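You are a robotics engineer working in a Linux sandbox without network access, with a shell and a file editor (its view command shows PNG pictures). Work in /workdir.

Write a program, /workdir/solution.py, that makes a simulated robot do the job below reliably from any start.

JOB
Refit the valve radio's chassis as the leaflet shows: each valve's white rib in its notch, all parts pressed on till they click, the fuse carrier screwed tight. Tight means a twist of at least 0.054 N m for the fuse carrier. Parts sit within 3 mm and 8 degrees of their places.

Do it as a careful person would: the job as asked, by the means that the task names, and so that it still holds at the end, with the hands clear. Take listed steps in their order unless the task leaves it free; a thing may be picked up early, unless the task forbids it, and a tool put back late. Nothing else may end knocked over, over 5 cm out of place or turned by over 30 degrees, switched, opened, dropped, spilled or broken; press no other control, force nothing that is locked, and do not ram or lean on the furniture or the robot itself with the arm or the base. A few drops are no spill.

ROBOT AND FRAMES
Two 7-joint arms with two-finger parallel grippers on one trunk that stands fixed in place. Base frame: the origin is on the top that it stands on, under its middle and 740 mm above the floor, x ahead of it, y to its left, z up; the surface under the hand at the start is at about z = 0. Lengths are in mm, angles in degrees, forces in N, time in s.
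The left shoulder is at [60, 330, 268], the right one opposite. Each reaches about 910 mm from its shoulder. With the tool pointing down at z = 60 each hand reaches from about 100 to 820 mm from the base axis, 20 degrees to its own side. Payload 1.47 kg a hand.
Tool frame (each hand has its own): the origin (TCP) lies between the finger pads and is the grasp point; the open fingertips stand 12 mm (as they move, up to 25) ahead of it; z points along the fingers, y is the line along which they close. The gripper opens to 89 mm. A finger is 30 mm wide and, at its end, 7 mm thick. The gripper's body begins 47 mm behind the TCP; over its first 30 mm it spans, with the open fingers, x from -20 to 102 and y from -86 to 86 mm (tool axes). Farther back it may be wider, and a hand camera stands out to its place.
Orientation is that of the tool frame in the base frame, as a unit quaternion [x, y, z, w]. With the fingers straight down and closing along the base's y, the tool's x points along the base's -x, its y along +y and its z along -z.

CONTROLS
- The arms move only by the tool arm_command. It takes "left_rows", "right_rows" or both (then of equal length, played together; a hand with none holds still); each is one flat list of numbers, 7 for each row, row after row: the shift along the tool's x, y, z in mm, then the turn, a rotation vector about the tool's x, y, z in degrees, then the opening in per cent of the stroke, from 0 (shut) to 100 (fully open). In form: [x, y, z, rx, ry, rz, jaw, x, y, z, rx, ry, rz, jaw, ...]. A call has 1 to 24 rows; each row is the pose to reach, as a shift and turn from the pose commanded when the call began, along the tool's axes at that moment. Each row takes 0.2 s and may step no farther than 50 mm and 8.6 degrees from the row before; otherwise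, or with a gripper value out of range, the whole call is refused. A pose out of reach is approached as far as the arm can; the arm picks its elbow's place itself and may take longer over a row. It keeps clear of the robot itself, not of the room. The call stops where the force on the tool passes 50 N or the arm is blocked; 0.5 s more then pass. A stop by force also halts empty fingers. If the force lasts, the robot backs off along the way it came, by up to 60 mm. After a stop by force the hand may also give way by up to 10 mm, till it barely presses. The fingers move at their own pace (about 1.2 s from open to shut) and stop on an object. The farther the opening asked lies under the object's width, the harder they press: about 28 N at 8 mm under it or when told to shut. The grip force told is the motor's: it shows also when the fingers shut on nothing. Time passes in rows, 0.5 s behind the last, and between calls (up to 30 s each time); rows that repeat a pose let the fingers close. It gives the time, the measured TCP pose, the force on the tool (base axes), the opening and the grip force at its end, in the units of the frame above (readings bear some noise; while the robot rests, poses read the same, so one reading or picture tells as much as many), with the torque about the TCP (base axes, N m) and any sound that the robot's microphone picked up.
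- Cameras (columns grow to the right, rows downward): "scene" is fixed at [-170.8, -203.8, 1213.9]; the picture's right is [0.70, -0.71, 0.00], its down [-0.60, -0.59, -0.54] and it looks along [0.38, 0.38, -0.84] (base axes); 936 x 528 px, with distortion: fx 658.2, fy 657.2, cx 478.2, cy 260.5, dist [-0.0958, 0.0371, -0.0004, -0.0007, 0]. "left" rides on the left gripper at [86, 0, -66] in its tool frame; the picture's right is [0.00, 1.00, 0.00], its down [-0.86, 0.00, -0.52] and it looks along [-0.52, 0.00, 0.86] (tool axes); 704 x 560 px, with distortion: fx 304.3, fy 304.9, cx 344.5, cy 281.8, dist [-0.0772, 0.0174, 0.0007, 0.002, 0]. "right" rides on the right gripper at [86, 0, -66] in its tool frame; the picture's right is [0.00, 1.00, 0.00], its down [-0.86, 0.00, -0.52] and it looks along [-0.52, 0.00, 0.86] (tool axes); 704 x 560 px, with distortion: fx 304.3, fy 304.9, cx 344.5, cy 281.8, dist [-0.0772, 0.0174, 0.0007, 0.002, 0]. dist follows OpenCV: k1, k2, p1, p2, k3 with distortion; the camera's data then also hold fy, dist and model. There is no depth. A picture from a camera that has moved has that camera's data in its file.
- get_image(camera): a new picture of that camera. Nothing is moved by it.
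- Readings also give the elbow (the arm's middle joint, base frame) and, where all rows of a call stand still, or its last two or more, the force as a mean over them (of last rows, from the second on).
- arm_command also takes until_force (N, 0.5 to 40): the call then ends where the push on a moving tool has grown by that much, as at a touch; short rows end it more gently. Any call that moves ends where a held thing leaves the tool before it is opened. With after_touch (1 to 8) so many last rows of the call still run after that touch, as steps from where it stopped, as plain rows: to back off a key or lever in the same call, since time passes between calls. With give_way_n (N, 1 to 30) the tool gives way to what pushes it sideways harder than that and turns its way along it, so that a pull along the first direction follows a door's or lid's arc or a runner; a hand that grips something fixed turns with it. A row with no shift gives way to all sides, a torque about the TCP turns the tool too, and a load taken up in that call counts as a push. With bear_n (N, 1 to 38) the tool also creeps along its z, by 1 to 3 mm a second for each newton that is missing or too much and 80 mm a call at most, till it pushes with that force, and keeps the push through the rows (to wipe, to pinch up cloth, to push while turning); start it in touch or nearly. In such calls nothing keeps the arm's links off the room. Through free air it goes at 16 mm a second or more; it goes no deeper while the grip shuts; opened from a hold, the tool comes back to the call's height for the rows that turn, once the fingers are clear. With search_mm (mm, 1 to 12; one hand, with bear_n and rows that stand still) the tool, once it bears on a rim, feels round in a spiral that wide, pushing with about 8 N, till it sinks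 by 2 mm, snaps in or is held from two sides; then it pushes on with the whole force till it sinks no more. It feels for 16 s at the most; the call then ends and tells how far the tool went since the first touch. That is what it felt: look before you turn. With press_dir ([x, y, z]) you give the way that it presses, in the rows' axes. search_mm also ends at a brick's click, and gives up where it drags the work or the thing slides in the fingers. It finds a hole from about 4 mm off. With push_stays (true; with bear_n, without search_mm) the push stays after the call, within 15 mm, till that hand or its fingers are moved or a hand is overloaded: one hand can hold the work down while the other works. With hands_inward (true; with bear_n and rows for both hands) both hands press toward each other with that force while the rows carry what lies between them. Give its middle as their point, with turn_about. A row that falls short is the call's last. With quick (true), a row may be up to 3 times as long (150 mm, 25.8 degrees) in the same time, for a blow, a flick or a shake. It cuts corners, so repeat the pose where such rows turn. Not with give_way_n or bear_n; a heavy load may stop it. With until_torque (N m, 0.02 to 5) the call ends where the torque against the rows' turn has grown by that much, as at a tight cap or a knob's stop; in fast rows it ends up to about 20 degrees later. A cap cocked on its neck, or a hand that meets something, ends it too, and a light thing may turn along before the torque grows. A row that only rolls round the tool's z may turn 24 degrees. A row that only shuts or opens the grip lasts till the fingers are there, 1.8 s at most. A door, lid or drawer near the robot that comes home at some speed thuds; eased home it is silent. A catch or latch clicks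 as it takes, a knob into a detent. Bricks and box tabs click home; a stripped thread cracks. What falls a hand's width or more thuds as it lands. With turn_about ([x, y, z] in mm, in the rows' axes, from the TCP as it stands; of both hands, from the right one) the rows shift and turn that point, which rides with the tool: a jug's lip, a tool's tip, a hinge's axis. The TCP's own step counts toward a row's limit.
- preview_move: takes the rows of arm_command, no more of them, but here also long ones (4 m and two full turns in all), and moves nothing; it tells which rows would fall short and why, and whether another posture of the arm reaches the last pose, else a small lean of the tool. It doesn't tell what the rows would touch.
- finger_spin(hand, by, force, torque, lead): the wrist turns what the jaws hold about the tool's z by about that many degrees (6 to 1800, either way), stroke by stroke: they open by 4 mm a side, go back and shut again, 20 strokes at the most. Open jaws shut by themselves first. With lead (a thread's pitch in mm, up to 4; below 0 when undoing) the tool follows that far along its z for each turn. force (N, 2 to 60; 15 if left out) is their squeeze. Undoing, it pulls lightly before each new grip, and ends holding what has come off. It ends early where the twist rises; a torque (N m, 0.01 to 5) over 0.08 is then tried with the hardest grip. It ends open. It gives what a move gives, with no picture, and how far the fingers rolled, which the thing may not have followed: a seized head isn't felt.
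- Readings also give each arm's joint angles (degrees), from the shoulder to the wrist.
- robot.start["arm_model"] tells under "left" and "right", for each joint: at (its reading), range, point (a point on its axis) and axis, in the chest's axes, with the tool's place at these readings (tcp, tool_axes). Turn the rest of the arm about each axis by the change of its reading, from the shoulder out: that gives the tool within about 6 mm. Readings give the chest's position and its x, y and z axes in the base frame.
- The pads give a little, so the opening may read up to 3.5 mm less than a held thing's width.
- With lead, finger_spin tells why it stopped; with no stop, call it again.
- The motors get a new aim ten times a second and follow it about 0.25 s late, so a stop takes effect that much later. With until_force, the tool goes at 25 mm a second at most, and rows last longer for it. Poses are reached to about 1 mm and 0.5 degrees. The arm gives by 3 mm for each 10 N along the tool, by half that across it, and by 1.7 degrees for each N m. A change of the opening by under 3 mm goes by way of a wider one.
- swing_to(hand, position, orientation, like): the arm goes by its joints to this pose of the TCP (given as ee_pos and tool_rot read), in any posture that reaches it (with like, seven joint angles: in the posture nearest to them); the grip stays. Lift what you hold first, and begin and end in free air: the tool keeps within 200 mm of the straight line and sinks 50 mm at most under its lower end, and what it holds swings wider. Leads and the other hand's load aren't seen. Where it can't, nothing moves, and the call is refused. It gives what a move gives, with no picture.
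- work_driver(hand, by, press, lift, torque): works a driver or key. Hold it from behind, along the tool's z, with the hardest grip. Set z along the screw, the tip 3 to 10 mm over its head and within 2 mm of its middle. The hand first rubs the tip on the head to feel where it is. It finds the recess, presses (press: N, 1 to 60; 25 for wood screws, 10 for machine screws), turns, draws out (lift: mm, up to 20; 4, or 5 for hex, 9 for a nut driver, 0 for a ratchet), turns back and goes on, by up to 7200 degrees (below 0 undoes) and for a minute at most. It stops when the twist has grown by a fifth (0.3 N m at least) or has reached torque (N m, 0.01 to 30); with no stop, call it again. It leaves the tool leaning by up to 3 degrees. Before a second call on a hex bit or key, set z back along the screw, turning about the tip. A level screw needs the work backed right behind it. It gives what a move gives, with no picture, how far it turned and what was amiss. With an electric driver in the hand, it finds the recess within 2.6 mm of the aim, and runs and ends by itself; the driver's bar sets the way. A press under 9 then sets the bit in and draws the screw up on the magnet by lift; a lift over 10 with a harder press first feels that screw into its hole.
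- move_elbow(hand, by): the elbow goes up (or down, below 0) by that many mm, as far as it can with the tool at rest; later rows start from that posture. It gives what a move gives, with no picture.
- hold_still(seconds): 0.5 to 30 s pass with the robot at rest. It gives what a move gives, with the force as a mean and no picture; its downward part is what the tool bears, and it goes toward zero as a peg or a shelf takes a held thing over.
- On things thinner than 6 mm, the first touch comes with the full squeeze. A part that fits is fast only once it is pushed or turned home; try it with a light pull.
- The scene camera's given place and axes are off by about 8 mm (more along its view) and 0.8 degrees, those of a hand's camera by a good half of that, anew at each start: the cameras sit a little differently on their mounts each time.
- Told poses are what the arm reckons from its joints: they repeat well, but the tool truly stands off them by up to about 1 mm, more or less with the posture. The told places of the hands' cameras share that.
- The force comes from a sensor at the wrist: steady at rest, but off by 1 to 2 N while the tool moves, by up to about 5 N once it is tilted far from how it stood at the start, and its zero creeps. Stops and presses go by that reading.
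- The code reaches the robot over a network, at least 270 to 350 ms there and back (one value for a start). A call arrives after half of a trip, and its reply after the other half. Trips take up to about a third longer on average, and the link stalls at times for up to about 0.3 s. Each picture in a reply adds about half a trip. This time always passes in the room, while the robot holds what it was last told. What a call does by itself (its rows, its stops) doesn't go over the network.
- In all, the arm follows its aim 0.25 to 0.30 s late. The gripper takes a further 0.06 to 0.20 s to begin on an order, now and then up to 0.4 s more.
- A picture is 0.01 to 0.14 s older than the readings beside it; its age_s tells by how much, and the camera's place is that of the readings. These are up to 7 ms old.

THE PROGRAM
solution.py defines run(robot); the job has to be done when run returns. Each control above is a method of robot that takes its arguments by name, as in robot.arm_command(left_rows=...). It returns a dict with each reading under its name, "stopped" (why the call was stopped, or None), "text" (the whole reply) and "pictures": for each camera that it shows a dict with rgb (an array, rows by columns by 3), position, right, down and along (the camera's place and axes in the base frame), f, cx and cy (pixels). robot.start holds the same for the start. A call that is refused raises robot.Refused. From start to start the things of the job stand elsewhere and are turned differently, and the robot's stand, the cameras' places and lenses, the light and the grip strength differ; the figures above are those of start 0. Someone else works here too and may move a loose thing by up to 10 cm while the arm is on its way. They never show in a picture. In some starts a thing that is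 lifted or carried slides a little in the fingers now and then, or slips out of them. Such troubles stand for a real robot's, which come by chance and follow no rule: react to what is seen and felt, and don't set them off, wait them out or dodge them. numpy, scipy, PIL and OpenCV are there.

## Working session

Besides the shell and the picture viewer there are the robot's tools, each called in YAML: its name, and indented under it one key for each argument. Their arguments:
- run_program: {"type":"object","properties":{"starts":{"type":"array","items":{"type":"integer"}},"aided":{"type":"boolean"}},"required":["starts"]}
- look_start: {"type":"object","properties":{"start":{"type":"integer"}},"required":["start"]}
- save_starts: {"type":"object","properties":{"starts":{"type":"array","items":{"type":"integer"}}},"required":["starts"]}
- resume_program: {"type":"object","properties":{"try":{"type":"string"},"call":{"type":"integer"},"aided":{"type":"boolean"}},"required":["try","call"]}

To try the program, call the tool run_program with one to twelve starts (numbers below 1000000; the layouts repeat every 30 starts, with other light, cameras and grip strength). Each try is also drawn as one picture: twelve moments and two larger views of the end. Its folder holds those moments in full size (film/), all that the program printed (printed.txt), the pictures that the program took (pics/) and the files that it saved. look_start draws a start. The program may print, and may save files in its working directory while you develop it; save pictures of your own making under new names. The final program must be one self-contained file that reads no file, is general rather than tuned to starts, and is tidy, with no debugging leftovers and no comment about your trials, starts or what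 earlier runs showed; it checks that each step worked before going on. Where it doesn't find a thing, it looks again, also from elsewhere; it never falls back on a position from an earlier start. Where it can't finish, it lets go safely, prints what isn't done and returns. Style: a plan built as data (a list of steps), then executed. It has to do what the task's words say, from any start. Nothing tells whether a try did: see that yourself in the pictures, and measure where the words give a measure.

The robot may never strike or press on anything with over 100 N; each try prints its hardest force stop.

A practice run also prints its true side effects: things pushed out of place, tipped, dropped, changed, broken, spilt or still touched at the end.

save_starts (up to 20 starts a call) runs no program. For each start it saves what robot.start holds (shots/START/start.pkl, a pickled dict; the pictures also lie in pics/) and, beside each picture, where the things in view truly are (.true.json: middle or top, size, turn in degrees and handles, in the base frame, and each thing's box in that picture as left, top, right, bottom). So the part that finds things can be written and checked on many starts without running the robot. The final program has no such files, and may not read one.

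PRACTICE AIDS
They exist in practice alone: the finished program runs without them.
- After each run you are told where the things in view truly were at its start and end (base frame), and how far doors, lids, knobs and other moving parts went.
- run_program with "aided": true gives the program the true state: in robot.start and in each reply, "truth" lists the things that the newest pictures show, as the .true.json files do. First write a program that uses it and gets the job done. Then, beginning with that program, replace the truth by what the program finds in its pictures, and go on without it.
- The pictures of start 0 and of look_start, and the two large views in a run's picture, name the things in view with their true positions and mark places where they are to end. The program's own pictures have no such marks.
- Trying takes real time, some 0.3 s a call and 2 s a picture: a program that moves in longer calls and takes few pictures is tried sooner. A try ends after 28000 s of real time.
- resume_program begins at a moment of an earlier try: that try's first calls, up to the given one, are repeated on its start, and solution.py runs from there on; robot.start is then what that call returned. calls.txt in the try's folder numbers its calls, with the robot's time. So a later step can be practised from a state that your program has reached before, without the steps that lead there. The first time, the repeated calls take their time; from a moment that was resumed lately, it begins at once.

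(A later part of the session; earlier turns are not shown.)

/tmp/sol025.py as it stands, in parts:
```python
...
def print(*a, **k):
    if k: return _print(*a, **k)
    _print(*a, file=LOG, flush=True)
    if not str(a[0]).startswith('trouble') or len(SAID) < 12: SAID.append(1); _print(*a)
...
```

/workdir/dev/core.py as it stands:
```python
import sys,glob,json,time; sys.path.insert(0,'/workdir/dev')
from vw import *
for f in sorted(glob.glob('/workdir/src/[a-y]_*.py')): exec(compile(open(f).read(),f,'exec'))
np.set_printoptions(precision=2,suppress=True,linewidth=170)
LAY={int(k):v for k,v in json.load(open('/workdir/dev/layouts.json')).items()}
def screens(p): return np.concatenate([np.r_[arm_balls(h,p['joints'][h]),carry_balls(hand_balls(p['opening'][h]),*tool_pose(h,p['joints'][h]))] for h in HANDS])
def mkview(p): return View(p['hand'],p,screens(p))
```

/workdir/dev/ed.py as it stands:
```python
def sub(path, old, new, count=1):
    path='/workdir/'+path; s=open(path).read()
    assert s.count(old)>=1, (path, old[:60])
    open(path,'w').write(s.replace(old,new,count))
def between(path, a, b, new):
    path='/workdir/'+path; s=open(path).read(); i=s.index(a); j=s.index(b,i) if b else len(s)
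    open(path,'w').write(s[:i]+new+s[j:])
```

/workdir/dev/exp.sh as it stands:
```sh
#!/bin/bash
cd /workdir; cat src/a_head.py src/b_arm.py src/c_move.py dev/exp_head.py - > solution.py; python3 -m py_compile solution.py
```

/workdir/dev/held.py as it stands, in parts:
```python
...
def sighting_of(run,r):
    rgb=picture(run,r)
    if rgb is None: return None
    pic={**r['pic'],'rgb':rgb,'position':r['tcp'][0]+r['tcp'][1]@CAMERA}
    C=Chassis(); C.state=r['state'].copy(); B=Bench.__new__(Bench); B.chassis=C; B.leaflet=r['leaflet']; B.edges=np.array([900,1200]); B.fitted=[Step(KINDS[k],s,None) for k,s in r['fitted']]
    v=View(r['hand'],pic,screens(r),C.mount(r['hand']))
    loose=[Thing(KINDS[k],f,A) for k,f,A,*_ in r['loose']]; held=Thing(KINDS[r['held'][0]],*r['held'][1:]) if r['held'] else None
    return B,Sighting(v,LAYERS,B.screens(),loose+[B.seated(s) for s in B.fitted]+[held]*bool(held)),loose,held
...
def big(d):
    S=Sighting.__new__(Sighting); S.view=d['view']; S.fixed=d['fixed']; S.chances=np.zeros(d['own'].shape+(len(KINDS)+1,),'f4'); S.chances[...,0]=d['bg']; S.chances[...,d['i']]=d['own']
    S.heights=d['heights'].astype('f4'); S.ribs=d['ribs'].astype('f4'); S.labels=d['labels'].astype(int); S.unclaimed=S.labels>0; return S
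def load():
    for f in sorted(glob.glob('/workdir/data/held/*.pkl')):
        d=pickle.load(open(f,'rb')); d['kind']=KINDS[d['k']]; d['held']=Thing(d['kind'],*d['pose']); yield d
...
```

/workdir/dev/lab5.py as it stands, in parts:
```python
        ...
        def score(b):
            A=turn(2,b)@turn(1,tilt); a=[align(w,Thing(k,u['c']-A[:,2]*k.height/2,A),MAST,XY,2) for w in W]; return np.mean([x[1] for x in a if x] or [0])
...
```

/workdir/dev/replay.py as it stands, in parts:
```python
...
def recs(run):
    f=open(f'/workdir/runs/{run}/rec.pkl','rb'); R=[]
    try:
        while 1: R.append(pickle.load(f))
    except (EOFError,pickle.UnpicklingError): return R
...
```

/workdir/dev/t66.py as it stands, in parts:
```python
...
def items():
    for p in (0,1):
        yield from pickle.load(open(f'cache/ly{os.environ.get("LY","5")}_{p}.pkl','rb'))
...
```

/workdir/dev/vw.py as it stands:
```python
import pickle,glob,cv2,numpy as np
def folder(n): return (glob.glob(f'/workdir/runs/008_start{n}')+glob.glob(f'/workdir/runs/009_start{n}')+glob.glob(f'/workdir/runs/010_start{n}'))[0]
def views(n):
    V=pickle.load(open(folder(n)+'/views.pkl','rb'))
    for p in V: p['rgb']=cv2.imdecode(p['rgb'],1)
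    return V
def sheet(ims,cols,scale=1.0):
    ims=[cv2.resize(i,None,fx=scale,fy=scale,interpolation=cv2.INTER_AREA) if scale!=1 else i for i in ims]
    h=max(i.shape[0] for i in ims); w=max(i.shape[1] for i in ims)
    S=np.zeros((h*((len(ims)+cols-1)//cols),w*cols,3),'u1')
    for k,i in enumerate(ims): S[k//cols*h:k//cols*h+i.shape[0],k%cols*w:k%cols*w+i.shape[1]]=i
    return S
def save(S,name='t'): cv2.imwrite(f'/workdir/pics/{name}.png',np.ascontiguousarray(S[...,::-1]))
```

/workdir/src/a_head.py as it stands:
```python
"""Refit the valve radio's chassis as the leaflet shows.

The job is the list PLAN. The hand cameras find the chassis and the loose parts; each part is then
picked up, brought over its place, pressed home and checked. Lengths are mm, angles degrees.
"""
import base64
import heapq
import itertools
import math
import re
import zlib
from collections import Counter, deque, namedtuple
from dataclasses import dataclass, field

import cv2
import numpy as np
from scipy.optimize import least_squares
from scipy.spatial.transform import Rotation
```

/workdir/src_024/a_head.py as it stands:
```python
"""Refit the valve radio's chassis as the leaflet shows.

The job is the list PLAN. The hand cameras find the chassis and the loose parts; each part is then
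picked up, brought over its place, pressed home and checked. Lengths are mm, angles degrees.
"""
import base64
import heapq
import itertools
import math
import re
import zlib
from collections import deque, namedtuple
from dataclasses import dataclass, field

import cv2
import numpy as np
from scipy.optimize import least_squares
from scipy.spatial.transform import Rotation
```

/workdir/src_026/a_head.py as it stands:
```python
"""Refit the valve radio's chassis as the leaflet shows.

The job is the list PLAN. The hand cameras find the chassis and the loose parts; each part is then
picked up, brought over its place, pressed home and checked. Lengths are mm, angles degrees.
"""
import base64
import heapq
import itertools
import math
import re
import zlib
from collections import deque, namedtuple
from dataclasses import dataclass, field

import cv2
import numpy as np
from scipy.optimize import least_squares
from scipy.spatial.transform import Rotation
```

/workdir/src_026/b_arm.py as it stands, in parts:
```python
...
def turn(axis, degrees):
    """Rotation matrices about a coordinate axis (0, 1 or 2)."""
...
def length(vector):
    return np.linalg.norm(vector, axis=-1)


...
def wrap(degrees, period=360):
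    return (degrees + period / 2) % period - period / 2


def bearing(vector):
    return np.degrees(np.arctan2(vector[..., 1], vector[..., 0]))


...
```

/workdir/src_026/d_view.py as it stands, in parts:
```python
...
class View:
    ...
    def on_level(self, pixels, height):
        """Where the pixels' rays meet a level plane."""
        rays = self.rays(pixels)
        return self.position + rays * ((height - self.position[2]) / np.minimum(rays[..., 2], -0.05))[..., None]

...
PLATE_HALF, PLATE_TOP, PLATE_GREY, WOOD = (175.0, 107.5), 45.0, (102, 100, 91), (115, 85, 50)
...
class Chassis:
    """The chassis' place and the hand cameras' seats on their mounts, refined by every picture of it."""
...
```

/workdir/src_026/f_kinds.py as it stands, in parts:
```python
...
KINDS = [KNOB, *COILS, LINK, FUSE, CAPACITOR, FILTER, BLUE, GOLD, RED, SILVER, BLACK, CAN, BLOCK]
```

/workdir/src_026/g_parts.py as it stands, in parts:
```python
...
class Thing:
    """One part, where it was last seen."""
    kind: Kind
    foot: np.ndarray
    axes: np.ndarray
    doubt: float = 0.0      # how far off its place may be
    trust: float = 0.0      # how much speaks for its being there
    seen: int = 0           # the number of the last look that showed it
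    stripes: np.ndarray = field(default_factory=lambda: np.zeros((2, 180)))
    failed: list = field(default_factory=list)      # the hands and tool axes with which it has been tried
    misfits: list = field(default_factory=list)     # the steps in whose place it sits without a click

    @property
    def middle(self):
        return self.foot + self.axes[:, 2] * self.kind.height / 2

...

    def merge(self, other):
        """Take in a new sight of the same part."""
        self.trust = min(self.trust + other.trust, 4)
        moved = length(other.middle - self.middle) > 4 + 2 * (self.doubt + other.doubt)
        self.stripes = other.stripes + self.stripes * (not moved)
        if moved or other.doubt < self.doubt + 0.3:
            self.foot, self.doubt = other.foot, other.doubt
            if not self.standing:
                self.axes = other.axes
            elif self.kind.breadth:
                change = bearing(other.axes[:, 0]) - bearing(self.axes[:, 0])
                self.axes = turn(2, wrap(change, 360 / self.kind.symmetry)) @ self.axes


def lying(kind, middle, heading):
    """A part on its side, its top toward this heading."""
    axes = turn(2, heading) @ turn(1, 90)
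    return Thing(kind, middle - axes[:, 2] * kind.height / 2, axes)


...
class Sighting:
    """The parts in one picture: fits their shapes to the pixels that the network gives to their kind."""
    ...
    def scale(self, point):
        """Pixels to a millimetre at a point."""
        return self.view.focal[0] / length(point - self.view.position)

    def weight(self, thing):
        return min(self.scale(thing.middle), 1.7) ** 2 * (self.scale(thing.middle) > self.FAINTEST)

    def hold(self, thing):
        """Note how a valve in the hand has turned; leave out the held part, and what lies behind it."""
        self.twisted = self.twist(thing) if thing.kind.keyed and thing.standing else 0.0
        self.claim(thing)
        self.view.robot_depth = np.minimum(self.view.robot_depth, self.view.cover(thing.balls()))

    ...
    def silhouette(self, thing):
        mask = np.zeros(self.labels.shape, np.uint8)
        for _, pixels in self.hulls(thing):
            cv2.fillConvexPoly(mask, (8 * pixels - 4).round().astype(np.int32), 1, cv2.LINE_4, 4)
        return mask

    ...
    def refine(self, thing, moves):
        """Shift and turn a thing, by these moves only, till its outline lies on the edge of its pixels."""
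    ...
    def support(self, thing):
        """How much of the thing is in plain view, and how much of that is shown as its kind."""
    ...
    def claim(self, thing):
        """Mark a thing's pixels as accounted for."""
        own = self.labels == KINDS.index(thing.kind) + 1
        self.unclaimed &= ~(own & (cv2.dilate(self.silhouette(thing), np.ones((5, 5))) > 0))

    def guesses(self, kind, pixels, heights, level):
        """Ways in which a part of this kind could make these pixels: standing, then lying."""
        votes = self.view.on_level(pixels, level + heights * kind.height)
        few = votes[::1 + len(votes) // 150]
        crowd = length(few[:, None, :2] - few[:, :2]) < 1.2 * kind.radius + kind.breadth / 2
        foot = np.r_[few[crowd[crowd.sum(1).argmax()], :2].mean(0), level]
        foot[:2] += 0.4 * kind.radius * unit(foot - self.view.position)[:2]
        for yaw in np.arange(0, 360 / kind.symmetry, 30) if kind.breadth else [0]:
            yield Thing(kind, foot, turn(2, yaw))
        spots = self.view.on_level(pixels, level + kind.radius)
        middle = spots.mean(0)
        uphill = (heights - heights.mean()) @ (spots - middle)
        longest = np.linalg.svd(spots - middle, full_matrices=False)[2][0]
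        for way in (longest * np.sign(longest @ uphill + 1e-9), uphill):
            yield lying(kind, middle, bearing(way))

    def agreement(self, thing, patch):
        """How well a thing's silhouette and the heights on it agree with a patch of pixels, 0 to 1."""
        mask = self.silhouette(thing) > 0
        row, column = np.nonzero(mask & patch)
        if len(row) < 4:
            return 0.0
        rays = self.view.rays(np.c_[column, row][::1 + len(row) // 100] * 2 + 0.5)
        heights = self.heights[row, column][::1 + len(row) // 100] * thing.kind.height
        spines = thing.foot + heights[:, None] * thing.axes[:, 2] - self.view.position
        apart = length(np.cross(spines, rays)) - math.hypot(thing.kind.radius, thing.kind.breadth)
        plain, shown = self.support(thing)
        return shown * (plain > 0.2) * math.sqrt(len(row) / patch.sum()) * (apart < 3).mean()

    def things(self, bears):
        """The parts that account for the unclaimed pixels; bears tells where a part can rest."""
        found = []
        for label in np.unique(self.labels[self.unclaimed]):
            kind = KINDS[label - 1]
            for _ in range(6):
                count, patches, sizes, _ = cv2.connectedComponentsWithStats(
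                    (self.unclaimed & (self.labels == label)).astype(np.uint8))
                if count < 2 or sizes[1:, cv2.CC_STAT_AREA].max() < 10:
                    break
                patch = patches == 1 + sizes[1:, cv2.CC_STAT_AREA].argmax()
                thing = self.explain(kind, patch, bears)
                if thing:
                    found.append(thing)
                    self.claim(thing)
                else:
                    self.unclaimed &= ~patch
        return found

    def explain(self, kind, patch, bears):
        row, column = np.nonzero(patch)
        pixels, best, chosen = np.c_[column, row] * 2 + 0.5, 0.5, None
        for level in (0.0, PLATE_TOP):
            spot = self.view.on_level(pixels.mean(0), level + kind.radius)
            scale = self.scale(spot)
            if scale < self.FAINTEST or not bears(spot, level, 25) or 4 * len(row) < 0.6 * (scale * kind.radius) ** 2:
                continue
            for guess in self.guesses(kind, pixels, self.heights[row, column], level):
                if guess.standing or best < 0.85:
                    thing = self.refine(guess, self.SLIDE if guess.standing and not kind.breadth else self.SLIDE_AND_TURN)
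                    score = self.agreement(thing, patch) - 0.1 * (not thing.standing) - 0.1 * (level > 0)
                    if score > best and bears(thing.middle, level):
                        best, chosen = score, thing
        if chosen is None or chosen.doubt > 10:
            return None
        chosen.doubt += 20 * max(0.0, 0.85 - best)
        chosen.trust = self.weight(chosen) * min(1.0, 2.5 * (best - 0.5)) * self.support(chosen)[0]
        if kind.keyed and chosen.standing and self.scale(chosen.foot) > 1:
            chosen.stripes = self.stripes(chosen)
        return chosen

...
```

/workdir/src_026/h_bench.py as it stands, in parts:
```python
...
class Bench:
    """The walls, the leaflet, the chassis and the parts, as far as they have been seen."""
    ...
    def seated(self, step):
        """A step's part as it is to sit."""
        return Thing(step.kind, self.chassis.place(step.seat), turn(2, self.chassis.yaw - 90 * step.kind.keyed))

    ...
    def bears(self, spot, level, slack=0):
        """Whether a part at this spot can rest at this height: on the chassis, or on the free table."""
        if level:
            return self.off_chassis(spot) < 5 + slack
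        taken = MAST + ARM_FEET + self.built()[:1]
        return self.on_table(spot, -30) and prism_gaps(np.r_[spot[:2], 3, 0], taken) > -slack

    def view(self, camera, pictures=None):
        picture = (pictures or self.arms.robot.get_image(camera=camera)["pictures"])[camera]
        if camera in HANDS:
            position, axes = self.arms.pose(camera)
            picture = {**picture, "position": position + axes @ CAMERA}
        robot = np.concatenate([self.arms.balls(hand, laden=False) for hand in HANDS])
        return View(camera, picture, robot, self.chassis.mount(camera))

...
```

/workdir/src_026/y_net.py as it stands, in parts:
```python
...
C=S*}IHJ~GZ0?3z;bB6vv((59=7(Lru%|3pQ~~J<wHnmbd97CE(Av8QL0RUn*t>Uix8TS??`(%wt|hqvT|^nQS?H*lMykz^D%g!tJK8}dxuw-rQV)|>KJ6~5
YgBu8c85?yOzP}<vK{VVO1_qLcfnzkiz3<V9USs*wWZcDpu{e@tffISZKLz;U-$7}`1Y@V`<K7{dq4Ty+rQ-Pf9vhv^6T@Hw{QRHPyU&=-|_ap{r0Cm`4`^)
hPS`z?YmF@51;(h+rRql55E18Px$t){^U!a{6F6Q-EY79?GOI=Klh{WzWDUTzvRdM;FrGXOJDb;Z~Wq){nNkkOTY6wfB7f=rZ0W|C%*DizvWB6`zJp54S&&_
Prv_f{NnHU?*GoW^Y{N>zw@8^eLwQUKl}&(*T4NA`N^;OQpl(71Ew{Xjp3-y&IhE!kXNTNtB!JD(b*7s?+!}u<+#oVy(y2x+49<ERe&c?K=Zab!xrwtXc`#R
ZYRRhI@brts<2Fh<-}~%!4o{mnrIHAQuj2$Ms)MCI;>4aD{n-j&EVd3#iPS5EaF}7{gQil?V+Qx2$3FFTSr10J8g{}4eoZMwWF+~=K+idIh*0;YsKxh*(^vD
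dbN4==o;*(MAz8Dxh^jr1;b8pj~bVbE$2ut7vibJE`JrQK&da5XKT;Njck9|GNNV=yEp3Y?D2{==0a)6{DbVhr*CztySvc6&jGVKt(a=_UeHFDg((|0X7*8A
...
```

```bash
cd /workdir/dev; cat > t68.py <<'EOF'
# features of all guesses, for lying parts
from t66 import *
def feats(S,thing,patch):
    mask=S.silhouette(thing)>0; row,column=np.nonzero(mask&patch)
    if len(row)<4: return None
    rays=S.view.rays(np.c_[column,row][::1+len(row)//100]*2+.5); hs=S.heights[row,column][::1+len(row)//100]*thing.kind.height
    spines=thing.foot+hs[:,None]*thing.axes[:,2]-S.view.position
    apart=length(np.cross(spines,rays))-math.hypot(thing.kind.radius,thing.kind.breadth)
    plain,shown=S.support(thing)
    spill=(mask&(S.labels==0)).sum()/mask.sum()
    return dict(plain=plain,shown=shown,cover=len(row)/patch.sum(),ap3=(apart<3).mean(),ap10=(apart<10).mean(),spill=spill,doubt=thing.doubt)
def allguesses(S,B,k,patch):
    row,column=np.nonzero(patch); pixels=np.c_[column,row]*2+.5; out=[]
    for g in S.guesses(k,pixels,S.heights[row,column],0.):
        t=S.refine(g,S.SLIDE if g.standing and not k.breadth else S.SLIDE_AND_TURN); f=feats(S,t,patch)
        if f: out.append((t,f))
    return out
if __name__=='__main__':
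  n=0
  for it in items():
    if KINDS[it['k']].name not in sys.argv[1]: continue
    n+=1
    if n%int(sys.argv[2]): continue
    d=pickle.loads(zlib.decompress(it['z'])); S=big(d); k=KINDS[it['k']]
    if S.scale(it['c'])<.7: continue
    own=d['unclaimed']&(S.labels==it['k']+1); sil=S.silhouette(lying(k,it['c'],it['head']))>0
    c,p,sz,_=cv2.connectedComponentsWithStats(own.astype('u1'))
    if c<2: print(it['run'],it['call'],'no pixels'); continue
    patch=p==1+np.argmax([(sil&(p==i)).sum() for i in range(1,c)])
    s='%s %4d sc %.1f own %.2f big %.2f |'%(it['run'][:3],it['call'],S.scale(it['c']),(own&sil).sum()/sil.sum(),(patch&sil).sum()/sil.sum())
    for t,f in allguesses(S,None,k,patch)[-3:]:
        s+=' %s'%('ST' if t.standing else 'L%4.0f %2.0f'%(wrap(bearing(t.axes[:,2])-it['head']),length((t.middle-it['c'])[:2])))+' sh%.2f co%.2f ap%.2f/%.2f sp%.2f|'%(f['shown'],f['cover'],f['ap3'],f['ap10'],f['spill'])
    print(s)
EOF
export OMP_NUM_THREADS=1; python3 t68.py "red valve" 5; python3 t68.py "orange capacitor" 5;  python3 t68.py "screening can" 5
```

```text
022  324 sc 1.2 own 0.92 big 0.92 | ST sh0.62 co0.49 ap0.95/1.00 sp0.46| L   1  1 sh1.00 co0.98 ap0.64/0.80 sp0.08| L   1  1 sh1.00 co0.98 ap0.64/0.80 sp0.08|
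023  216 sc 0.8 own 0.90 big 0.90 | ST sh0.79 co0.68 ap0.77/0.97 sp0.36| L   1  1 sh1.00 co1.00 ap0.49/0.68 sp0.10| L   1  1 sh1.00 co1.00 ap0.49/0.68 sp0.10|
023  289 sc 0.9 own 0.89 big 0.89 | ST sh1.00 co0.83 ap0.53/0.79 sp0.16| L   1  1 sh1.00 co1.00 ap0.49/0.71 sp0.10| L   1  1 sh1.00 co1.00 ap0.49/0.71 sp0.10|
023  209 sc 1.0 own 0.89 big 0.89 | ST sh0.50 co0.45 ap0.98/1.00 sp0.58| L  -1  2 sh1.00 co0.97 ap0.52/0.73 sp0.09| L  -1  2 sh1.00 co0.97 ap0.53/0.72 sp0.09|
023  249 sc 0.9 own 0.89 big 0.89 | ST sh0.41 co0.45 ap1.00/1.00 sp0.65| L  -0  3 sh1.00 co0.97 ap0.51/0.72 sp0.13| L  -1  3 sh1.00 co0.97 ap0.51/0.71 sp0.13|
023  291 sc 0.8 own 0.83 big 0.83 | ST sh1.00 co0.47 ap1.00/1.00 sp0.10| L   0  3 sh0.98 co1.00 ap0.49/0.64 sp0.15| L   0  3 sh0.98 co1.00 ap0.49/0.64 sp0.15|
023  405 sc 1.5 own 0.96 big 0.96 | ST sh0.84 co0.50 ap0.96/1.00 sp0.22| L   0  0 sh1.00 co0.99 ap0.56/0.69 sp0.04| L   0  0 sh1.00 co0.99 ap0.56/0.69 sp0.04|
023  342 sc 0.7 own 0.90 big 0.90 | ST sh1.00 co0.71 ap1.00/1.00 sp0.10| L  -0  1 sh1.00 co0.99 ap0.85/1.00 sp0.08| L  -0  1 sh1.00 co0.99 ap0.85/1.00 sp0.08|
023  464 sc 1.0 own 0.95 big 0.95 | ST sh0.68 co0.50 ap0.97/1.00 sp0.41| L   0  1 sh1.00 co0.96 ap0.62/0.79 sp0.06| L   0  1 sh1.00 co0.96 ap0.62/0.79 sp0.06|
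023  261 sc 1.0 own 0.94 big 0.94 | ST sh0.75 co0.49 ap0.99/1.00 sp0.36| L  -2  1 sh1.00 co0.98 ap0.57/0.75 sp0.04| L  -2  1 sh1.00 co0.98 ap0.57/0.75 sp0.04|
023  334 sc 0.9 own 0.90 big 0.90 | ST sh0.66 co0.50 ap0.94/1.00 sp0.43| L  -1  1 sh1.00 co1.00 ap0.66/0.88 sp0.10| L  -1  1 sh1.00 co1.00 ap0.66/0.88 sp0.10|
021   15 sc 0.8 own 0.89 big 0.89 | ST sh0.57 co0.48 ap1.00/1.00 sp0.50| L   0  3 sh1.00 co0.99 ap0.61/0.79 sp0.09| L   0  3 sh1.00 co0.99 ap0.61/0.79 sp0.09|
021  244 sc 0.7 own 0.90 big 0.90 | ST sh0.46 co0.48 ap0.99/1.00 sp0.61| L  -1  4 sh1.00 co0.98 ap0.67/0.89 sp0.07| L  -1  4 sh1.00 co0.98 ap0.68/0.89 sp0.08|
021  335 sc 0.9 own 0.90 big 0.90 | ST sh0.36 co0.49 ap1.00/1.00 sp0.67| L  -0  2 sh1.00 co0.99 ap0.49/0.77 sp0.10| L   0  2 sh1.00 co0.99 ap0.49/0.77 sp0.10|
021  379 sc 1.2 own 0.88 big 0.88 | ST sh0.39 co0.51 ap1.00/1.00 sp0.67| L  -1  4 sh1.00 co1.00 ap0.47/0.71 sp0.09| L  -1  4 sh1.00 co1.00 ap0.47/0.71 sp0.09|
021  412 sc 1.3 own 0.92 big 0.92 | ST sh0.39 co0.64 ap1.00/1.00 sp0.66| L  -0  3 sh1.00 co0.99 ap0.48/0.66 sp0.09| L  -0  3 sh1.00 co0.99 ap0.48/0.66 sp0.09|
021  447 sc 1.3 own 0.91 big 0.91 | ST sh0.39 co0.51 ap1.00/1.00 sp0.65| L   0  2 sh1.00 co0.99 ap0.47/0.75 sp0.07| L   0  2 sh1.00 co0.99 ap0.47/0.75 sp0.07|
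021  480 sc 1.6 own 0.92 big 0.92 | ST sh0.75 co0.89 ap0.75/0.96 sp0.40| L   1  3 sh1.00 co0.99 ap0.51/0.69 sp0.07| L   1  3 sh1.00 co0.99 ap0.51/0.69 sp0.07|
021  512 sc 1.0 own 0.90 big 0.90 | ST sh0.47 co0.53 ap0.94/1.00 sp0.58| L  -0  3 sh1.00 co0.99 ap0.63/0.84 sp0.09| L  -0  3 sh1.00 co0.99 ap0.63/0.84 sp0.09|
022  244 sc 1.3 own 0.87 big 0.87 | ST sh0.75 co0.53 ap0.99/1.00 sp0.27| L   1  2 sh1.00 co1.00 ap0.63/0.79 sp0.10| L   1  2 sh1.00 co1.00 ap0.63/0.79 sp0.10|
022  346 sc 1.0 own 0.91 big 0.91 | ST sh0.68 co0.50 ap0.98/1.00 sp0.39| L  -1  1 sh1.00 co0.99 ap0.59/0.78 sp0.07| L  -1  1 sh1.00 co0.99 ap0.57/0.78 sp0.07|
023  272 sc 1.1 own 0.92 big 0.92 | ST sh0.59 co0.49 ap1.00/1.00 sp0.47| L  -0  1 sh1.00 co1.00 ap0.51/0.68 sp0.08| L  -0  1 sh1.00 co1.00 ap0.51/0.68 sp0.08|
023  314 sc 0.8 own 0.90 big 0.90 | ST sh0.57 co0.82 ap0.75/0.96 sp0.49| L   1  1 sh1.00 co0.98 ap0.99/1.00 sp0.06| L   1  1 sh1.00 co0.98 ap0.99/1.00 sp0.06|
023  181 sc 1.2 own 0.90 big 0.90 | ST sh0.43 co0.45 ap1.00/1.00 sp0.58| L   8  1 sh1.00 co0.99 ap0.59/0.73 sp0.06| L   8  1 sh1.00 co0.99 ap0.59/0.73 sp0.06|
023  303 sc 1.1 own 0.87 big 0.87 | ST sh1.00 co0.58 ap1.00/1.00 sp0.11| L   7  1 sh1.00 co0.98 ap0.72/0.92 sp0.10| L   7  1 sh1.00 co0.98 ap0.72/0.92 sp0.10|
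023  364 sc 1.0 own 0.90 big 0.90 | ST sh0.77 co0.42 ap1.00/1.00 sp0.29| L   6  1 sh1.00 co0.99 ap0.59/0.75 sp0.05| L   6  1 sh1.00 co0.99 ap0.59/0.75 sp0.05|
023  441 sc 1.2 own 0.92 big 0.92 | ST sh1.00 co0.56 ap1.00/1.00 sp0.09| L   2  1 sh1.00 co0.99 ap0.60/0.77 sp0.08| L   2  1 sh1.00 co0.99 ap0.60/0.77 sp0.08|
023  232 sc 0.8 own 0.80 big 0.80 | ST sh0.66 co0.53 ap0.89/1.00 sp0.36| L  -0  1 sh1.00 co1.00 ap0.30/0.54 sp0.20| L -36  3 sh0.73 co0.75 ap0.38/0.62 sp0.39|
023  283 sc 0.9 own 0.82 big 0.82 | ST sh1.00 co0.77 ap0.76/1.00 sp0.12| L-180  1 sh0.98 co1.00 ap0.48/0.76 sp0.19| L 145  3 sh0.75 co0.72 ap0.48/0.79 sp0.41|
023  376 sc 1.3 own 0.87 big 0.87 | ST sh0.98 co0.69 ap0.97/1.00 sp0.16| L  -0  1 sh1.00 co1.00 ap0.43/0.84 sp0.13| L  -0  1 sh1.00 co1.00 ap0.43/0.84 sp0.13|
023  179 sc 1.2 own 0.88 big 0.88 | ST sh1.00 co0.53 ap0.96/1.00 sp0.14| L-180  0 sh1.00 co1.00 ap0.45/0.69 sp0.12| L 158  0 sh0.86 co0.82 ap0.60/0.84 sp0.26|
023  353 sc 1.1 own 0.85 big 0.85 | ST sh0.84 co0.67 ap0.77/0.94 sp0.29| L  -1  1 sh1.00 co1.00 ap0.53/0.84 sp0.16| L  -0  1 sh1.00 co1.00 ap0.53/0.84 sp0.16|
023  301 sc 1.1 own 0.84 big 0.84 | ST sh0.98 co0.69 ap0.84/0.99 sp0.15| L  -0  2 sh1.00 co1.00 ap0.51/0.78 sp0.16| L   1  2 sh1.00 co1.00 ap0.49/0.76 sp0.17|
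023  305 sc 0.8 own 0.78 big 0.78 | ST sh0.75 co0.56 ap0.84/0.99 sp0.31| L-180  1 sh1.00 co1.00 ap0.44/0.67 sp0.21| L-180  1 sh1.00 co1.00 ap0.44/0.67 sp0.21|
023  153 sc 0.9 own 0.79 big 0.79 | ST sh0.66 co0.67 ap0.68/0.84 sp0.36| L 179  1 sh0.96 co1.00 ap0.46/0.77 sp0.11| L-141 11 sh0.62 co0.71 ap0.45/0.77 sp0.46|
023  284 sc 0.9 own 0.77 big 0.77 | ST sh0.98 co1.00 ap0.74/0.99 sp0.28| L 179  1 sh1.00 co1.00 ap0.51/0.86 sp0.14| L 180  1 sh1.00 co1.00 ap0.51/0.86 sp0.14|
023  234 sc 1.2 own 0.82 big 0.82 | ST sh1.00 co0.71 ap0.96/1.00 sp0.14| L   0  1 sh1.00 co1.00 ap0.29/0.51 sp0.16| L   0  1 sh1.00 co1.00 ap0.29/0.51 sp0.16|
023  464 sc 1.9 own 0.90 big 0.90 | ST sh0.98 co0.52 ap0.99/1.00 sp0.21| L-179  0 sh1.00 co1.00 ap0.46/0.66 sp0.10| L-175  0 sh1.00 co0.99 ap0.42/0.64 sp0.10|
023  265 sc 1.1 own 0.88 big 0.88 | ST sh1.00 co0.76 ap0.82/1.00 sp0.12| L-178  1 sh1.00 co1.00 ap0.69/0.80 sp0.12| L-178  1 sh1.00 co1.00 ap0.69/0.80 sp0.12|
023  335 sc 1.1 own 0.85 big 0.85 | ST sh0.66 co0.63 ap0.94/1.00 sp0.55| L  16  5 sh1.00 co0.97 ap0.76/0.92 sp0.19| L  -0  1 sh1.00 co1.00 ap0.70/0.83 sp0.15|
023  209 sc 0.8 own 0.85 big 0.85 | ST sh0.66 co0.59 ap0.66/0.84 sp0.51| L  -6  1 sh0.98 co0.97 ap0.73/0.85 sp0.14| L  -6  1 sh0.98 co0.97 ap0.73/0.85 sp0.14|
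023  255 sc 0.7 own 0.85 big 0.85 | ST sh1.00 co0.73 ap0.85/0.99 sp0.10| L-179  1 sh1.00 co1.00 ap0.60/0.85 sp0.14| L-150  1 sh0.89 co0.87 ap0.73/0.92 sp0.24|
023  298 sc 0.8 own 0.86 big 0.86 | ST sh0.69 co0.97 ap0.96/1.00 sp0.44| L 178  2 sh1.00 co1.00 ap0.71/0.85 sp0.11| L 179  2 sh1.00 co1.00 ap0.71/0.85 sp0.11|
023  321 sc 0.8 own 0.81 big 0.81 | ST sh0.84 co0.68 ap0.90/1.00 sp0.29| L 179  1 sh1.00 co1.00 ap0.65/0.87 sp0.20| L 178  1 sh1.00 co1.00 ap0.66/0.87 sp0.20|
022  196 sc 0.8 own 0.90 big 0.90 | ST sh0.73 co0.70 ap0.99/1.00 sp0.49| L  50  4 sh0.91 co0.79 ap0.64/0.89 sp0.26| L 112  2 sh0.88 co0.77 ap0.84/0.97 sp0.29|
022  319 sc 0.7 own 0.85 big 0.85 | ST sh0.93 co0.77 ap0.77/0.98 sp0.19| L 177  3 sh0.98 co1.00 ap0.72/0.92 sp0.13| L 178  2 sh0.98 co1.00 ap0.72/0.92 sp0.13|
023  300 sc 1.1 own 0.80 big 0.80 | ST sh0.98 co0.66 ap0.97/1.00 sp0.16| L  23  1 sh1.00 co0.97 ap0.64/0.93 sp0.13| L -21  4 sh0.82 co0.80 ap0.73/0.91 sp0.30|
025  447 sc 0.9 own 0.88 big 0.88 | ST sh0.81 co0.75 ap0.78/0.84 sp0.33| L-179  2 sh1.00 co1.00 ap0.81/0.93 sp0.08| L-179  2 sh1.00 co1.00 ap0.82/0.93 sp0.08|
025  624 sc 1.0 own 0.89 big 0.89 | ST sh0.61 co0.68 ap0.91/1.00 sp0.53| L  50  3 sh0.91 co0.84 ap0.72/0.91 sp0.23| L  69 10 sh0.86 co0.66 ap0.74/0.98 sp0.31|
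025  809 sc 1.0 own 0.87 big 0.87 | ST sh0.68 co0.57 ap0.74/0.94 sp0.52| L  -1  2 sh1.00 co1.00 ap0.77/0.95 sp0.12| L  -1  2 sh1.00 co1.00 ap0.77/0.95 sp0.13|
025  967 sc 1.2 own 0.84 big 0.84 | ST sh0.89 co0.69 ap0.91/0.99 sp0.41| L   2  1 sh1.00 co1.00 ap0.70/0.92 sp0.16| L   2  1 sh1.00 co1.00 ap0.70/0.92 sp0.16|
025 1058 sc 0.7 own 0.65 big 0.65 | ST sh0.31 co0.70 ap0.69/0.82 sp0.64| L 179 12 sh0.94 co1.00 ap0.73/0.89 sp0.32| L 179 14 sh0.92 co0.98 ap0.71/0.89 sp0.32|
025 1196 sc 0.8 own 0.80 big 0.80 | ST sh0.88 co0.75 ap0.84/0.98 sp0.22| L   0  3 sh1.00 co1.00 ap0.62/0.76 sp0.20| L   3  2 sh1.00 co1.00 ap0.62/0.77 sp0.18|
```

```bash
cd /workdir/dev; cat replay.py; cat > t69.py <<'EOF'
# features of standing and lying guesses for all patches in ordinary runs, and in the lying cache
from t68 import *
ROWS=[]; _explain=Sighting.explain; CTX={}
def explain(S,kind,patch,bears):
    row,column=np.nonzero(patch); pixels=np.c_[column,row]*2+.5; G=[]
    for level in (0.,PLATE_TOP):
        spot=S.view.on_level(pixels.mean(0),level+kind.radius); scale=S.scale(spot)
        if scale<S.FAINTEST or not bears(spot,level,25) or 4*len(row)<.6*(scale*kind.radius)**2: continue
        for g in S.guesses(kind,pixels,S.heights[row,column],level):
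            t=S.refine(g,S.SLIDE if g.standing and not kind.breadth else S.SLIDE_AND_TURN); f=feats(S,t,patch)
            if f and bears(t.middle,level): G.append({**f,'standing':t.standing,'level':level,'middle':t.middle,'head':bearing(t.axes[:,2]),'scale':scale})
    if G: ROWS.append({**CTX,'k':KINDS.index(kind),'G':G,'n':len(row),'px':pixels.mean(0)})
    return _explain(S,kind,patch,bears)
Sighting.explain=explain
if sys.argv[1]=='ly':
    for it in items():
        d=pickle.loads(zlib.decompress(it['z'])); S=big(d); k=KINDS[it['k']]; S.unclaimed=d['unclaimed']&(S.labels==it['k']+1)
        B=Bench.__new__(Bench); C=Chassis(); C.state=it['state']; B.chassis=C; B.leaflet=it['leaflet']; B.edges=np.array([900,1200]); B.fitted=[]
        sil=S.silhouette(lying(k,it['c'],it['head']))>0; c,p,sz,_=cv2.connectedComponentsWithStats(S.unclaimed.astype('u1'))
        if c<2: continue
        CTX.update(run=it['run'],call=it['call'],c=it['c'],head=it['head'],signed=it['signed'])
        explain(S,k,p==1+np.argmax([(sil&(p==i)).sum() for i in range(1,c)]),B.bears)
    pickle.dump(ROWS,open('cache/gs_ly.pkl','wb'))
else:
    for run in sys.argv[2:]:
        for r in recs(run)[::2]:
            o=sighting_of(run,r)
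            if o is None: continue
            B,S,loose,held=o; CTX.update(run=run,call=r['call'])
            if held: S.hold(held)
            for t in [B.seated(s) for s in B.fitted]: S.claim(t)
            S.things(B.bears)
        pickle.dump(ROWS,open(f'cache/gs_{sys.argv[1]}.pkl','wb'))
EOF
export OMP_NUM_THREADS=1; time ( (python3 t69.py ly; python3 t69.py a 025_start240 025_start244 025_start248 021_start95) & python3 t69.py b 025_start250 025_start252 025_start255 025_start261 025_start264 021_start97; wait); ls -la cache
```

```text
import sys; sys.path.insert(0,'/workdir/dev')
from core import *
import pickle
def recs(run):
    f=open(f'/workdir/runs/{run}/rec.pkl','rb'); R=[]
    try:
        while 1: R.append(pickle.load(f))
    except (EOFError,pickle.UnpicklingError): return R
_IDX={}
def picture(run,r):
    if run not in _IDX: _IDX[run]=[(f,np.array(json.load(open(f))['position'])) for f in sorted(glob.glob(f'/workdir/runs/{run}/pics/*_*t.json'))]
    c=[f for f,p in _IDX[run] if f.endswith(r['hand']+'.json') and length(p-r['pic']['position'])<.09]
    if c: return cv2.imread(min(c,key=lambda f:abs(int(os.path.basename(f).split('_')[0])-r['call']))[:-5]+'.png')[...,::-1].copy()
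import os
LAYERS=unpack_network()
def tnear(r,k,p,lim=15):
    c=[t for t in r['truth'] if k.name.endswith(t['name'].replace(' wave','')) and length(np.array(t['centre'])-p)<lim]
    return c[0] if c else None
def replay(run,want):
    R=recs(run); C=Chassis(); C.guess(*R[0]['state'][[12,13,15]]); B=Bench.__new__(Bench); B.chassis=C; B.leaflet=R[0]['leaflet']; B.edges=np.array([900,1200])
    for r in R:
        rgb=picture(run,r)
        if rgb is None: continue
        B.fitted=[Step(KINDS[k],s,None) for k,s in r['fitted']]; pic={**r['pic'],'rgb':rgb,'position':r['tcp'][0]+r['tcp'][1]@(86.4,0,-66.3)}
        v=View(r['hand'],pic,screens(r),C.mount(r['hand'])); C.fit(v,B.built()); v.correct(C.mount(r['hand']))
        if want(r):
            loose=[Thing(KINDS[k],f,A) for k,f,A,*_ in r['loose']]; held=Thing(KINDS[r['held'][0]],*r['held'][1:]) if r['held'] else None
            yield r,B,Sighting(v,LAYERS,B.screens(),loose+[B.seated(s) for s in B.fitted]+[held]*bool(held)),loose,held
total 52536
drwxr-xr-x 2 agent agent     4096 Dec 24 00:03 .
drwxr-xr-x 3 agent agent     4096 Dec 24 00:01 ..
-rw-r--r-- 1 agent agent  1689859 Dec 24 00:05 gs_a.pkl
-rw-r--r-- 1 agent agent  2486818 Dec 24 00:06 gs_b.pkl
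-rw-r--r-- 1 agent agent   706090 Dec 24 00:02 gs_ly.pkl
-rw-r--r-- 1 agent agent 15257327 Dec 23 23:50 ly5_0.pkl
-rw-r--r-- 1 agent agent 12545405 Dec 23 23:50 ly5_1.pkl
-rw-r--r-- 1 agent agent 12118289 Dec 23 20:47 ribs4.pkl
-rw-r--r-- 1 agent agent  8971934 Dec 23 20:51 ribs4b.pkl
real	4m15.276s
user	7m45.203s
sys	0m3.284s
```

```bash
cd /workdir/dev; cat > t70.py <<'EOF'
from core import *
import pickle
LY=[r for r in pickle.load(open('cache/gs_ly.pkl','rb')) if r['G'][0]['scale']>.7]; ST=pickle.load(open('cache/gs_a.pkl','rb'))+pickle.load(open('cache/gs_b.pkl','rb'))
def old(g): return g['shown']*(g['plain']>.2)*g['cover']**.5*g['ap3']-.1*(not g['standing'])-.1*(g['level']>0)
def pick(r,score):
    best,ch=.5,None
    for g in r['G']:
        s=score(g)
        if s>best: best,ch=s,g
    return best,(ch if ch and ch['doubt']<=10 else None)
def tr(b,g): return min(1,2.5*(b-.5))*g['plain']
def report(name,score,detail=False):
    a=np.array([(0,0,0,0) if g is None else (g['standing'],not g['standing'],tr(b,g)*g['standing'],tr(b,g)*(not g['standing'])) for b,g in (pick(r,score) for r in LY)],float)
    s=np.array([(0,0,0,0) if g is None else (g['standing'],not g['standing'],tr(b,g)*g['standing'],tr(b,g)*(not g['standing'])) for b,g in (pick(r,score) for r in ST)],float)
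    print('%-22s lying: as standing %.2f (trust %.2f) as lying %.2f (%.2f) | standing %d: as standing %.3f (%.3f) as lying %.4f (%.4f)'%(name,*a.mean(0)[[0,2,1,3]],len(s),*s.mean(0)[[0,2,1,3]]))
    if detail:
        for i,k in enumerate(KINDS):
            m=np.array([r['k']==i for r in LY]); n=np.array([r['k']==i for r in ST])
            print('   %-20s'%k.name,m.sum(),a[m].mean(0)[[0,2,1,3]] if m.any() else '',n.sum(),s[n].sum(0)[[0,2,1,3]].round())
if __name__=='__main__':
  report('old',old,1)
  for base,p,q,w in [(.1,1,0,.25),(.1,2,0,.25),(.1,2,1,.25),(.05,2,1,.25),(.1,3,1,.0),(.05,3,1,.0),(.05,4,1,.0),(0,4,1,.0),(0,4,2,0)]:
   for ps in (.5,1):
    def new(g):
        if g['standing']: return g['shown']*(g['plain']>.2)*g['cover']**ps*g['ap3']-.1*(g['level']>0)
        return g['shown']*(g['plain']>.6)*g['cover']**p*(1-w+w*g['ap3'])*(1-q*max(g['spill']-.12,0))-base-.1*(g['level']>0)
    report(str((base,p,q,w,ps)),new)
EOF
python3 t70.py
```

```text
old                    lying: as standing 0.40 (trust 0.24) as lying 0.44 (0.22) | standing 3879: as standing 0.575 (0.486) as lying 0.0278 (0.0086)
   brown knob           0  294 [160. 141.   7.   1.]
   purple coil          0  327 [92. 63. 12.  2.]
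   yellow coil          1 [0.   0.   1.   0.76] 81 [41. 37.  0.  0.]
   green coil           9 [0.   0.   0.89 0.64] 81 [66. 63.  3.  2.]
   white voltage link   23 [1.   0.98 0.   0.  ] 381 [127. 100.  10.   3.]
   fuse carrier         55 [0.71 0.65 0.27 0.18] 294 [89. 77. 11.  4.]
   orange capacitor     59 [0.53 0.22 0.07 0.01] 234 [171. 147.   9.   3.]
   square filter can    21 [0.86 0.63 0.1  0.04] 339 [239. 217.   5.   2.]
   blue valve           66 [0.38 0.17 0.47 0.13] 150 [82. 70.  6.  2.]
   gold valve           51 [0.18 0.11 0.78 0.48] 204 [136. 117.   4.   1.]
   red valve            136 [0.34 0.12 0.3  0.09] 314 [131.  88.  22.   8.]
   silver valve         61 [0.2  0.1  0.66 0.41] 172 [123. 101.   6.   1.]
   black valve          88 [0.19 0.11 0.77 0.49] 203 [157. 135.   7.   2.]
   screening can        70 [0.5  0.24 0.46 0.14] 622 [453. 389.   6.   1.]
   wooden block         0  183 [162. 142.   0.   0.]
(0.1, 1, 0, 0.25, 0.5) lying: as standing 0.13 (trust 0.12) as lying 0.86 (0.65) | standing 3879: as standing 0.576 (0.486) as lying 0.0201 (0.0093)
(0.1, 1, 0, 0.25, 1)   lying: as standing 0.07 (trust 0.06) as lying 0.92 (0.70) | standing 3879: as standing 0.571 (0.480) as lying 0.0219 (0.0103)
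(0.1, 2, 0, 0.25, 0.5) lying: as standing 0.14 (trust 0.12) as lying 0.84 (0.63) | standing 3879: as standing 0.581 (0.488) as lying 0.0142 (0.0062)
(0.1, 2, 0, 0.25, 1)   lying: as standing 0.09 (trust 0.07) as lying 0.89 (0.67) | standing 3879: as standing 0.576 (0.482) as lying 0.0155 (0.0068)
(0.1, 2, 1, 0.25, 0.5) lying: as standing 0.15 (trust 0.13) as lying 0.82 (0.59) | standing 3879: as standing 0.583 (0.488) as lying 0.0090 (0.0042)
(0.1, 2, 1, 0.25, 1)   lying: as standing 0.10 (trust 0.08) as lying 0.88 (0.63) | standing 3879: as standing 0.580 (0.483) as lying 0.0090 (0.0042)
(0.05, 2, 1, 0.25, 0.5) lying: as standing 0.12 (trust 0.11) as lying 0.86 (0.71) | standing 3879: as standing 0.580 (0.487) as lying 0.0137 (0.0073)
(0.05, 2, 1, 0.25, 1)  lying: as standing 0.07 (trust 0.06) as lying 0.90 (0.75) | standing 3879: as standing 0.575 (0.481) as lying 0.0150 (0.0079)
(0.1, 3, 1, 0.0, 0.5)  lying: as standing 0.13 (trust 0.11) as lying 0.85 (0.74) | standing 3879: as standing 0.581 (0.487) as lying 0.0119 (0.0069)
(0.1, 3, 1, 0.0, 1)    lying: as standing 0.10 (trust 0.08) as lying 0.88 (0.77) | standing 3879: as standing 0.577 (0.481) as lying 0.0124 (0.0071)
(0.05, 3, 1, 0.0, 0.5) lying: as standing 0.11 (trust 0.10) as lying 0.87 (0.82) | standing 3879: as standing 0.574 (0.482) as lying 0.0183 (0.0127)
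(0.05, 3, 1, 0.0, 1)   lying: as standing 0.07 (trust 0.06) as lying 0.91 (0.85) | standing 3879: as standing 0.569 (0.476) as lying 0.0196 (0.0135)
(0.05, 4, 1, 0.0, 0.5) lying: as standing 0.12 (trust 0.11) as lying 0.86 (0.80) | standing 3879: as standing 0.577 (0.484) as lying 0.0150 (0.0099)
(0.05, 4, 1, 0.0, 1)   lying: as standing 0.09 (trust 0.07) as lying 0.89 (0.83) | standing 3879: as standing 0.573 (0.479) as lying 0.0155 (0.0101)
(0, 4, 1, 0.0, 0.5)    lying: as standing 0.09 (trust 0.08) as lying 0.89 (0.85) | standing 3879: as standing 0.565 (0.475) as lying 0.0291 (0.0213)
(0, 4, 1, 0.0, 1)      lying: as standing 0.07 (trust 0.06) as lying 0.91 (0.87) | standing 3879: as standing 0.560 (0.468) as lying 0.0309 (0.0226)
(0, 4, 2, 0, 0.5)      lying: as standing 0.10 (trust 0.09) as lying 0.87 (0.83) | standing 3879: as standing 0.569 (0.478) as lying 0.0229 (0.0174)
(0, 4, 2, 0, 1)        lying: as standing 0.07 (trust 0.06) as lying 0.90 (0.85) | standing 3879: as standing 0.564 (0.471) as lying 0.0250 (0.0191)
```

```bash
cd /workdir; cat > /tmp/e1.py <<'EOF'
import sys; sys.path.insert(0,'/workdir/dev')
from ed import *
between('src/g_parts.py','    def agreement(self','    def things(self','''    def agreement(self, thing, patch):
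        """How well a thing agrees with a patch of pixels, 0 to 1; a lying one is judged mainly by its silhouette."""
        mask = self.silhouette(thing) > 0
        row, column = np.nonzero(mask & patch)
        if len(row) < 4:
            return 0.0
        rays = self.view.rays(np.c_[column, row][::1 + len(row) // 100] * 2 + 0.5)
        heights = self.heights[row, column][::1 + len(row) // 100] * thing.kind.height
        spines = thing.foot + heights[:, None] * thing.axes[:, 2] - self.view.position
        level = (length(np.cross(spines, rays)) < math.hypot(thing.kind.radius, thing.kind.breadth) + 3).mean()
        (plain, shown), covered = self.support(thing), len(row) / patch.sum()
        if thing.standing:
            return shown * (plain > 0.2) * math.sqrt(covered) * level
        overhang = max((self.labels[mask] == 0).mean() - 0.12, 0)
        return shown * (plain > 0.6) * covered ** 2.5 * (1 - overhang) * (0.8 + 0.12 * level)

''')
sub('src/g_parts.py','score = self.agreement(thing, patch) - 0.1 * (not thing.standing) - 0.1 * (level > 0)','score = self.agreement(thing, patch) - 0.1 * (level > 0)')
sub('src/g_parts.py','''        for way in (longest * np.sign(longest @ uphill + 1e-9), uphill):
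''','''        for way in (longest, -longest, uphill):
''')
sub('src/g_parts.py','''    seen: int = 0 ''','''    sense: float = 0.0      # for a lying part, how much speaks for its top being at this end
    seen: int = 0 ''')
sub('src/g_parts.py','''        self.trust = min(self.trust + other.trust, 4)
''','''        self.trust = min(self.trust + other.trust, 4)
        if not self.standing:
            other = self.agree_on_top(other)
''')
sub('src/g_parts.py','''    def merge(self, other):''','''    def reversed(self):
        """The same lying part with its ends exchanged."""
        return replace(self, foot=2 * self.middle - self.foot, axes=turn(2, 180) @ self.axes)

    def agree_on_top(self, other):
        """Let a new sight vote on which end is the top; returns it, turned as the vote has gone."""
        opposed = self.axes[:, 2] @ other.axes[:, 2] < 0
        self.sense += -other.sense if opposed else other.sense
        if self.sense < 0:
            turned = self.reversed()
            self.foot, self.axes, self.sense = turned.foot, turned.axes, -self.sense
            return other
        return other.reversed() if opposed else other

    def merge(self, other):''')
sub('src/g_parts.py','''        chosen.trust = self.weight(chosen) *''','''        chosen.sense = chosen.trust = self.weight(chosen) *''')
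sub('src/a_head.py','import dataclass, field','import dataclass, field, replace')
EOF
python3 /tmp/e1.py; grep -n "Thing(" src/*.py | cut -c1-170; cd dev;  export OMP_NUM_THREADS=1; python3 t66.py
```

```text
src/g_parts.py:38:        return Thing(self.kind, self.middle + change[:3] - axes[:, 2] * self.kind.height / 2, axes)
src/g_parts.py:79:    return Thing(kind, middle - axes[:, 2] * kind.height / 2, axes)
src/g_parts.py:259:            yield Thing(kind, foot, turn(2, yaw))
src/h_bench.py:73:        return Thing(step.kind, self.chassis.place(step.seat), turn(2, self.chassis.yaw - 90 * step.kind.keyed))
src/i_plan.py:19:        return Thing(kind, position - own @ self.position, own)
src/i_plan.py:201:        return Thing(target.kind, target.foot, target.axes @ turn(2, yaws[index])), Stop(*(each[index] for each in stops))
src/i_plan.py:209:            target = Thing(kind, spot, np.eye(3))
src/k_job.py:67:        self.bench.loose.append(Thing(place.kind, place.foot, place.axes, 3, 2, misfits=self.part.misfits))
src/k_job.py:154:        target = Thing(step.kind, sighting.as_told(bench.chassis.place(step.seat)), turn(2, bench.chassis.yaw + yaw))
black valve          tr   n  87 found 0.98 standing 0.01 trust 0.86 pos 1.9/3.9 ang 2.2/7.0 flip 0.00 doubt 1.0
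blue valve           tr   n  66 found 0.94 standing 0.06 trust 0.82 pos 1.6/3.1 ang 0.8/2.4 flip 0.00 doubt 1.1
fuse carrier         tr   n  58 found 0.22 standing 0.69 trust 0.18 pos 1.0/1.8 ang 5.4/19.8 flip 0.00 doubt 1.9
gold valve           tr   n  49 found 0.94 standing 0.04 trust 0.87 pos 1.8/3.3 ang 0.8/1.9 flip 0.00 doubt 1.1
green coil           tr   n   9 found 0.67 standing 0.00 trust 0.50 pos 1.2/1.5 ang 2.6/7.7 flip 0.83 doubt 2.6
orange capacitor     tr   n  59 found 0.98 standing 0.02 trust 0.76 pos 0.9/2.2 ang 0.4/1.5 flip 0.41 doubt 1.8
red valve            021  n  38 found 1.00 standing 0.00 trust 0.83 pos 2.4/3.6 ang 0.5/1.5 flip nan doubt 1.2
red valve            tr   n  98 found 0.98 standing 0.02 trust 0.84 pos 1.4/2.1 ang 0.8/6.9 flip 0.00 doubt 1.3
screening can        025  n  25 found 0.96 standing 0.00 trust 0.80 pos 1.4/2.0 ang 1.3/4.4 flip nan doubt 1.4
screening can        tr   n  45 found 0.93 standing 0.04 trust 0.81 pos 1.1/2.2 ang 2.0/15.6 flip 0.43 doubt 1.4
silver valve         tr   n  61 found 0.90 standing 0.07 trust 0.77 pos 1.4/2.6 ang 0.7/2.9 flip 0.11 doubt 1.3
square filter can    tr   n  21 found 0.52 standing 0.38 trust 0.44 pos 1.0/2.5 ang 1.7/27.4 flip 0.27 doubt 1.2
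white voltage link   tr   n  23 found 0.00 standing 1.00 trust 0.00 pos nan/nan ang nan/nan flip nan doubt nan
yellow coil          tr   n   1 found 1.00 standing 0.00 trust 1.00 pos 0.4/0.4 ang 0.3/0.3 flip 0.00 doubt 0.6
```

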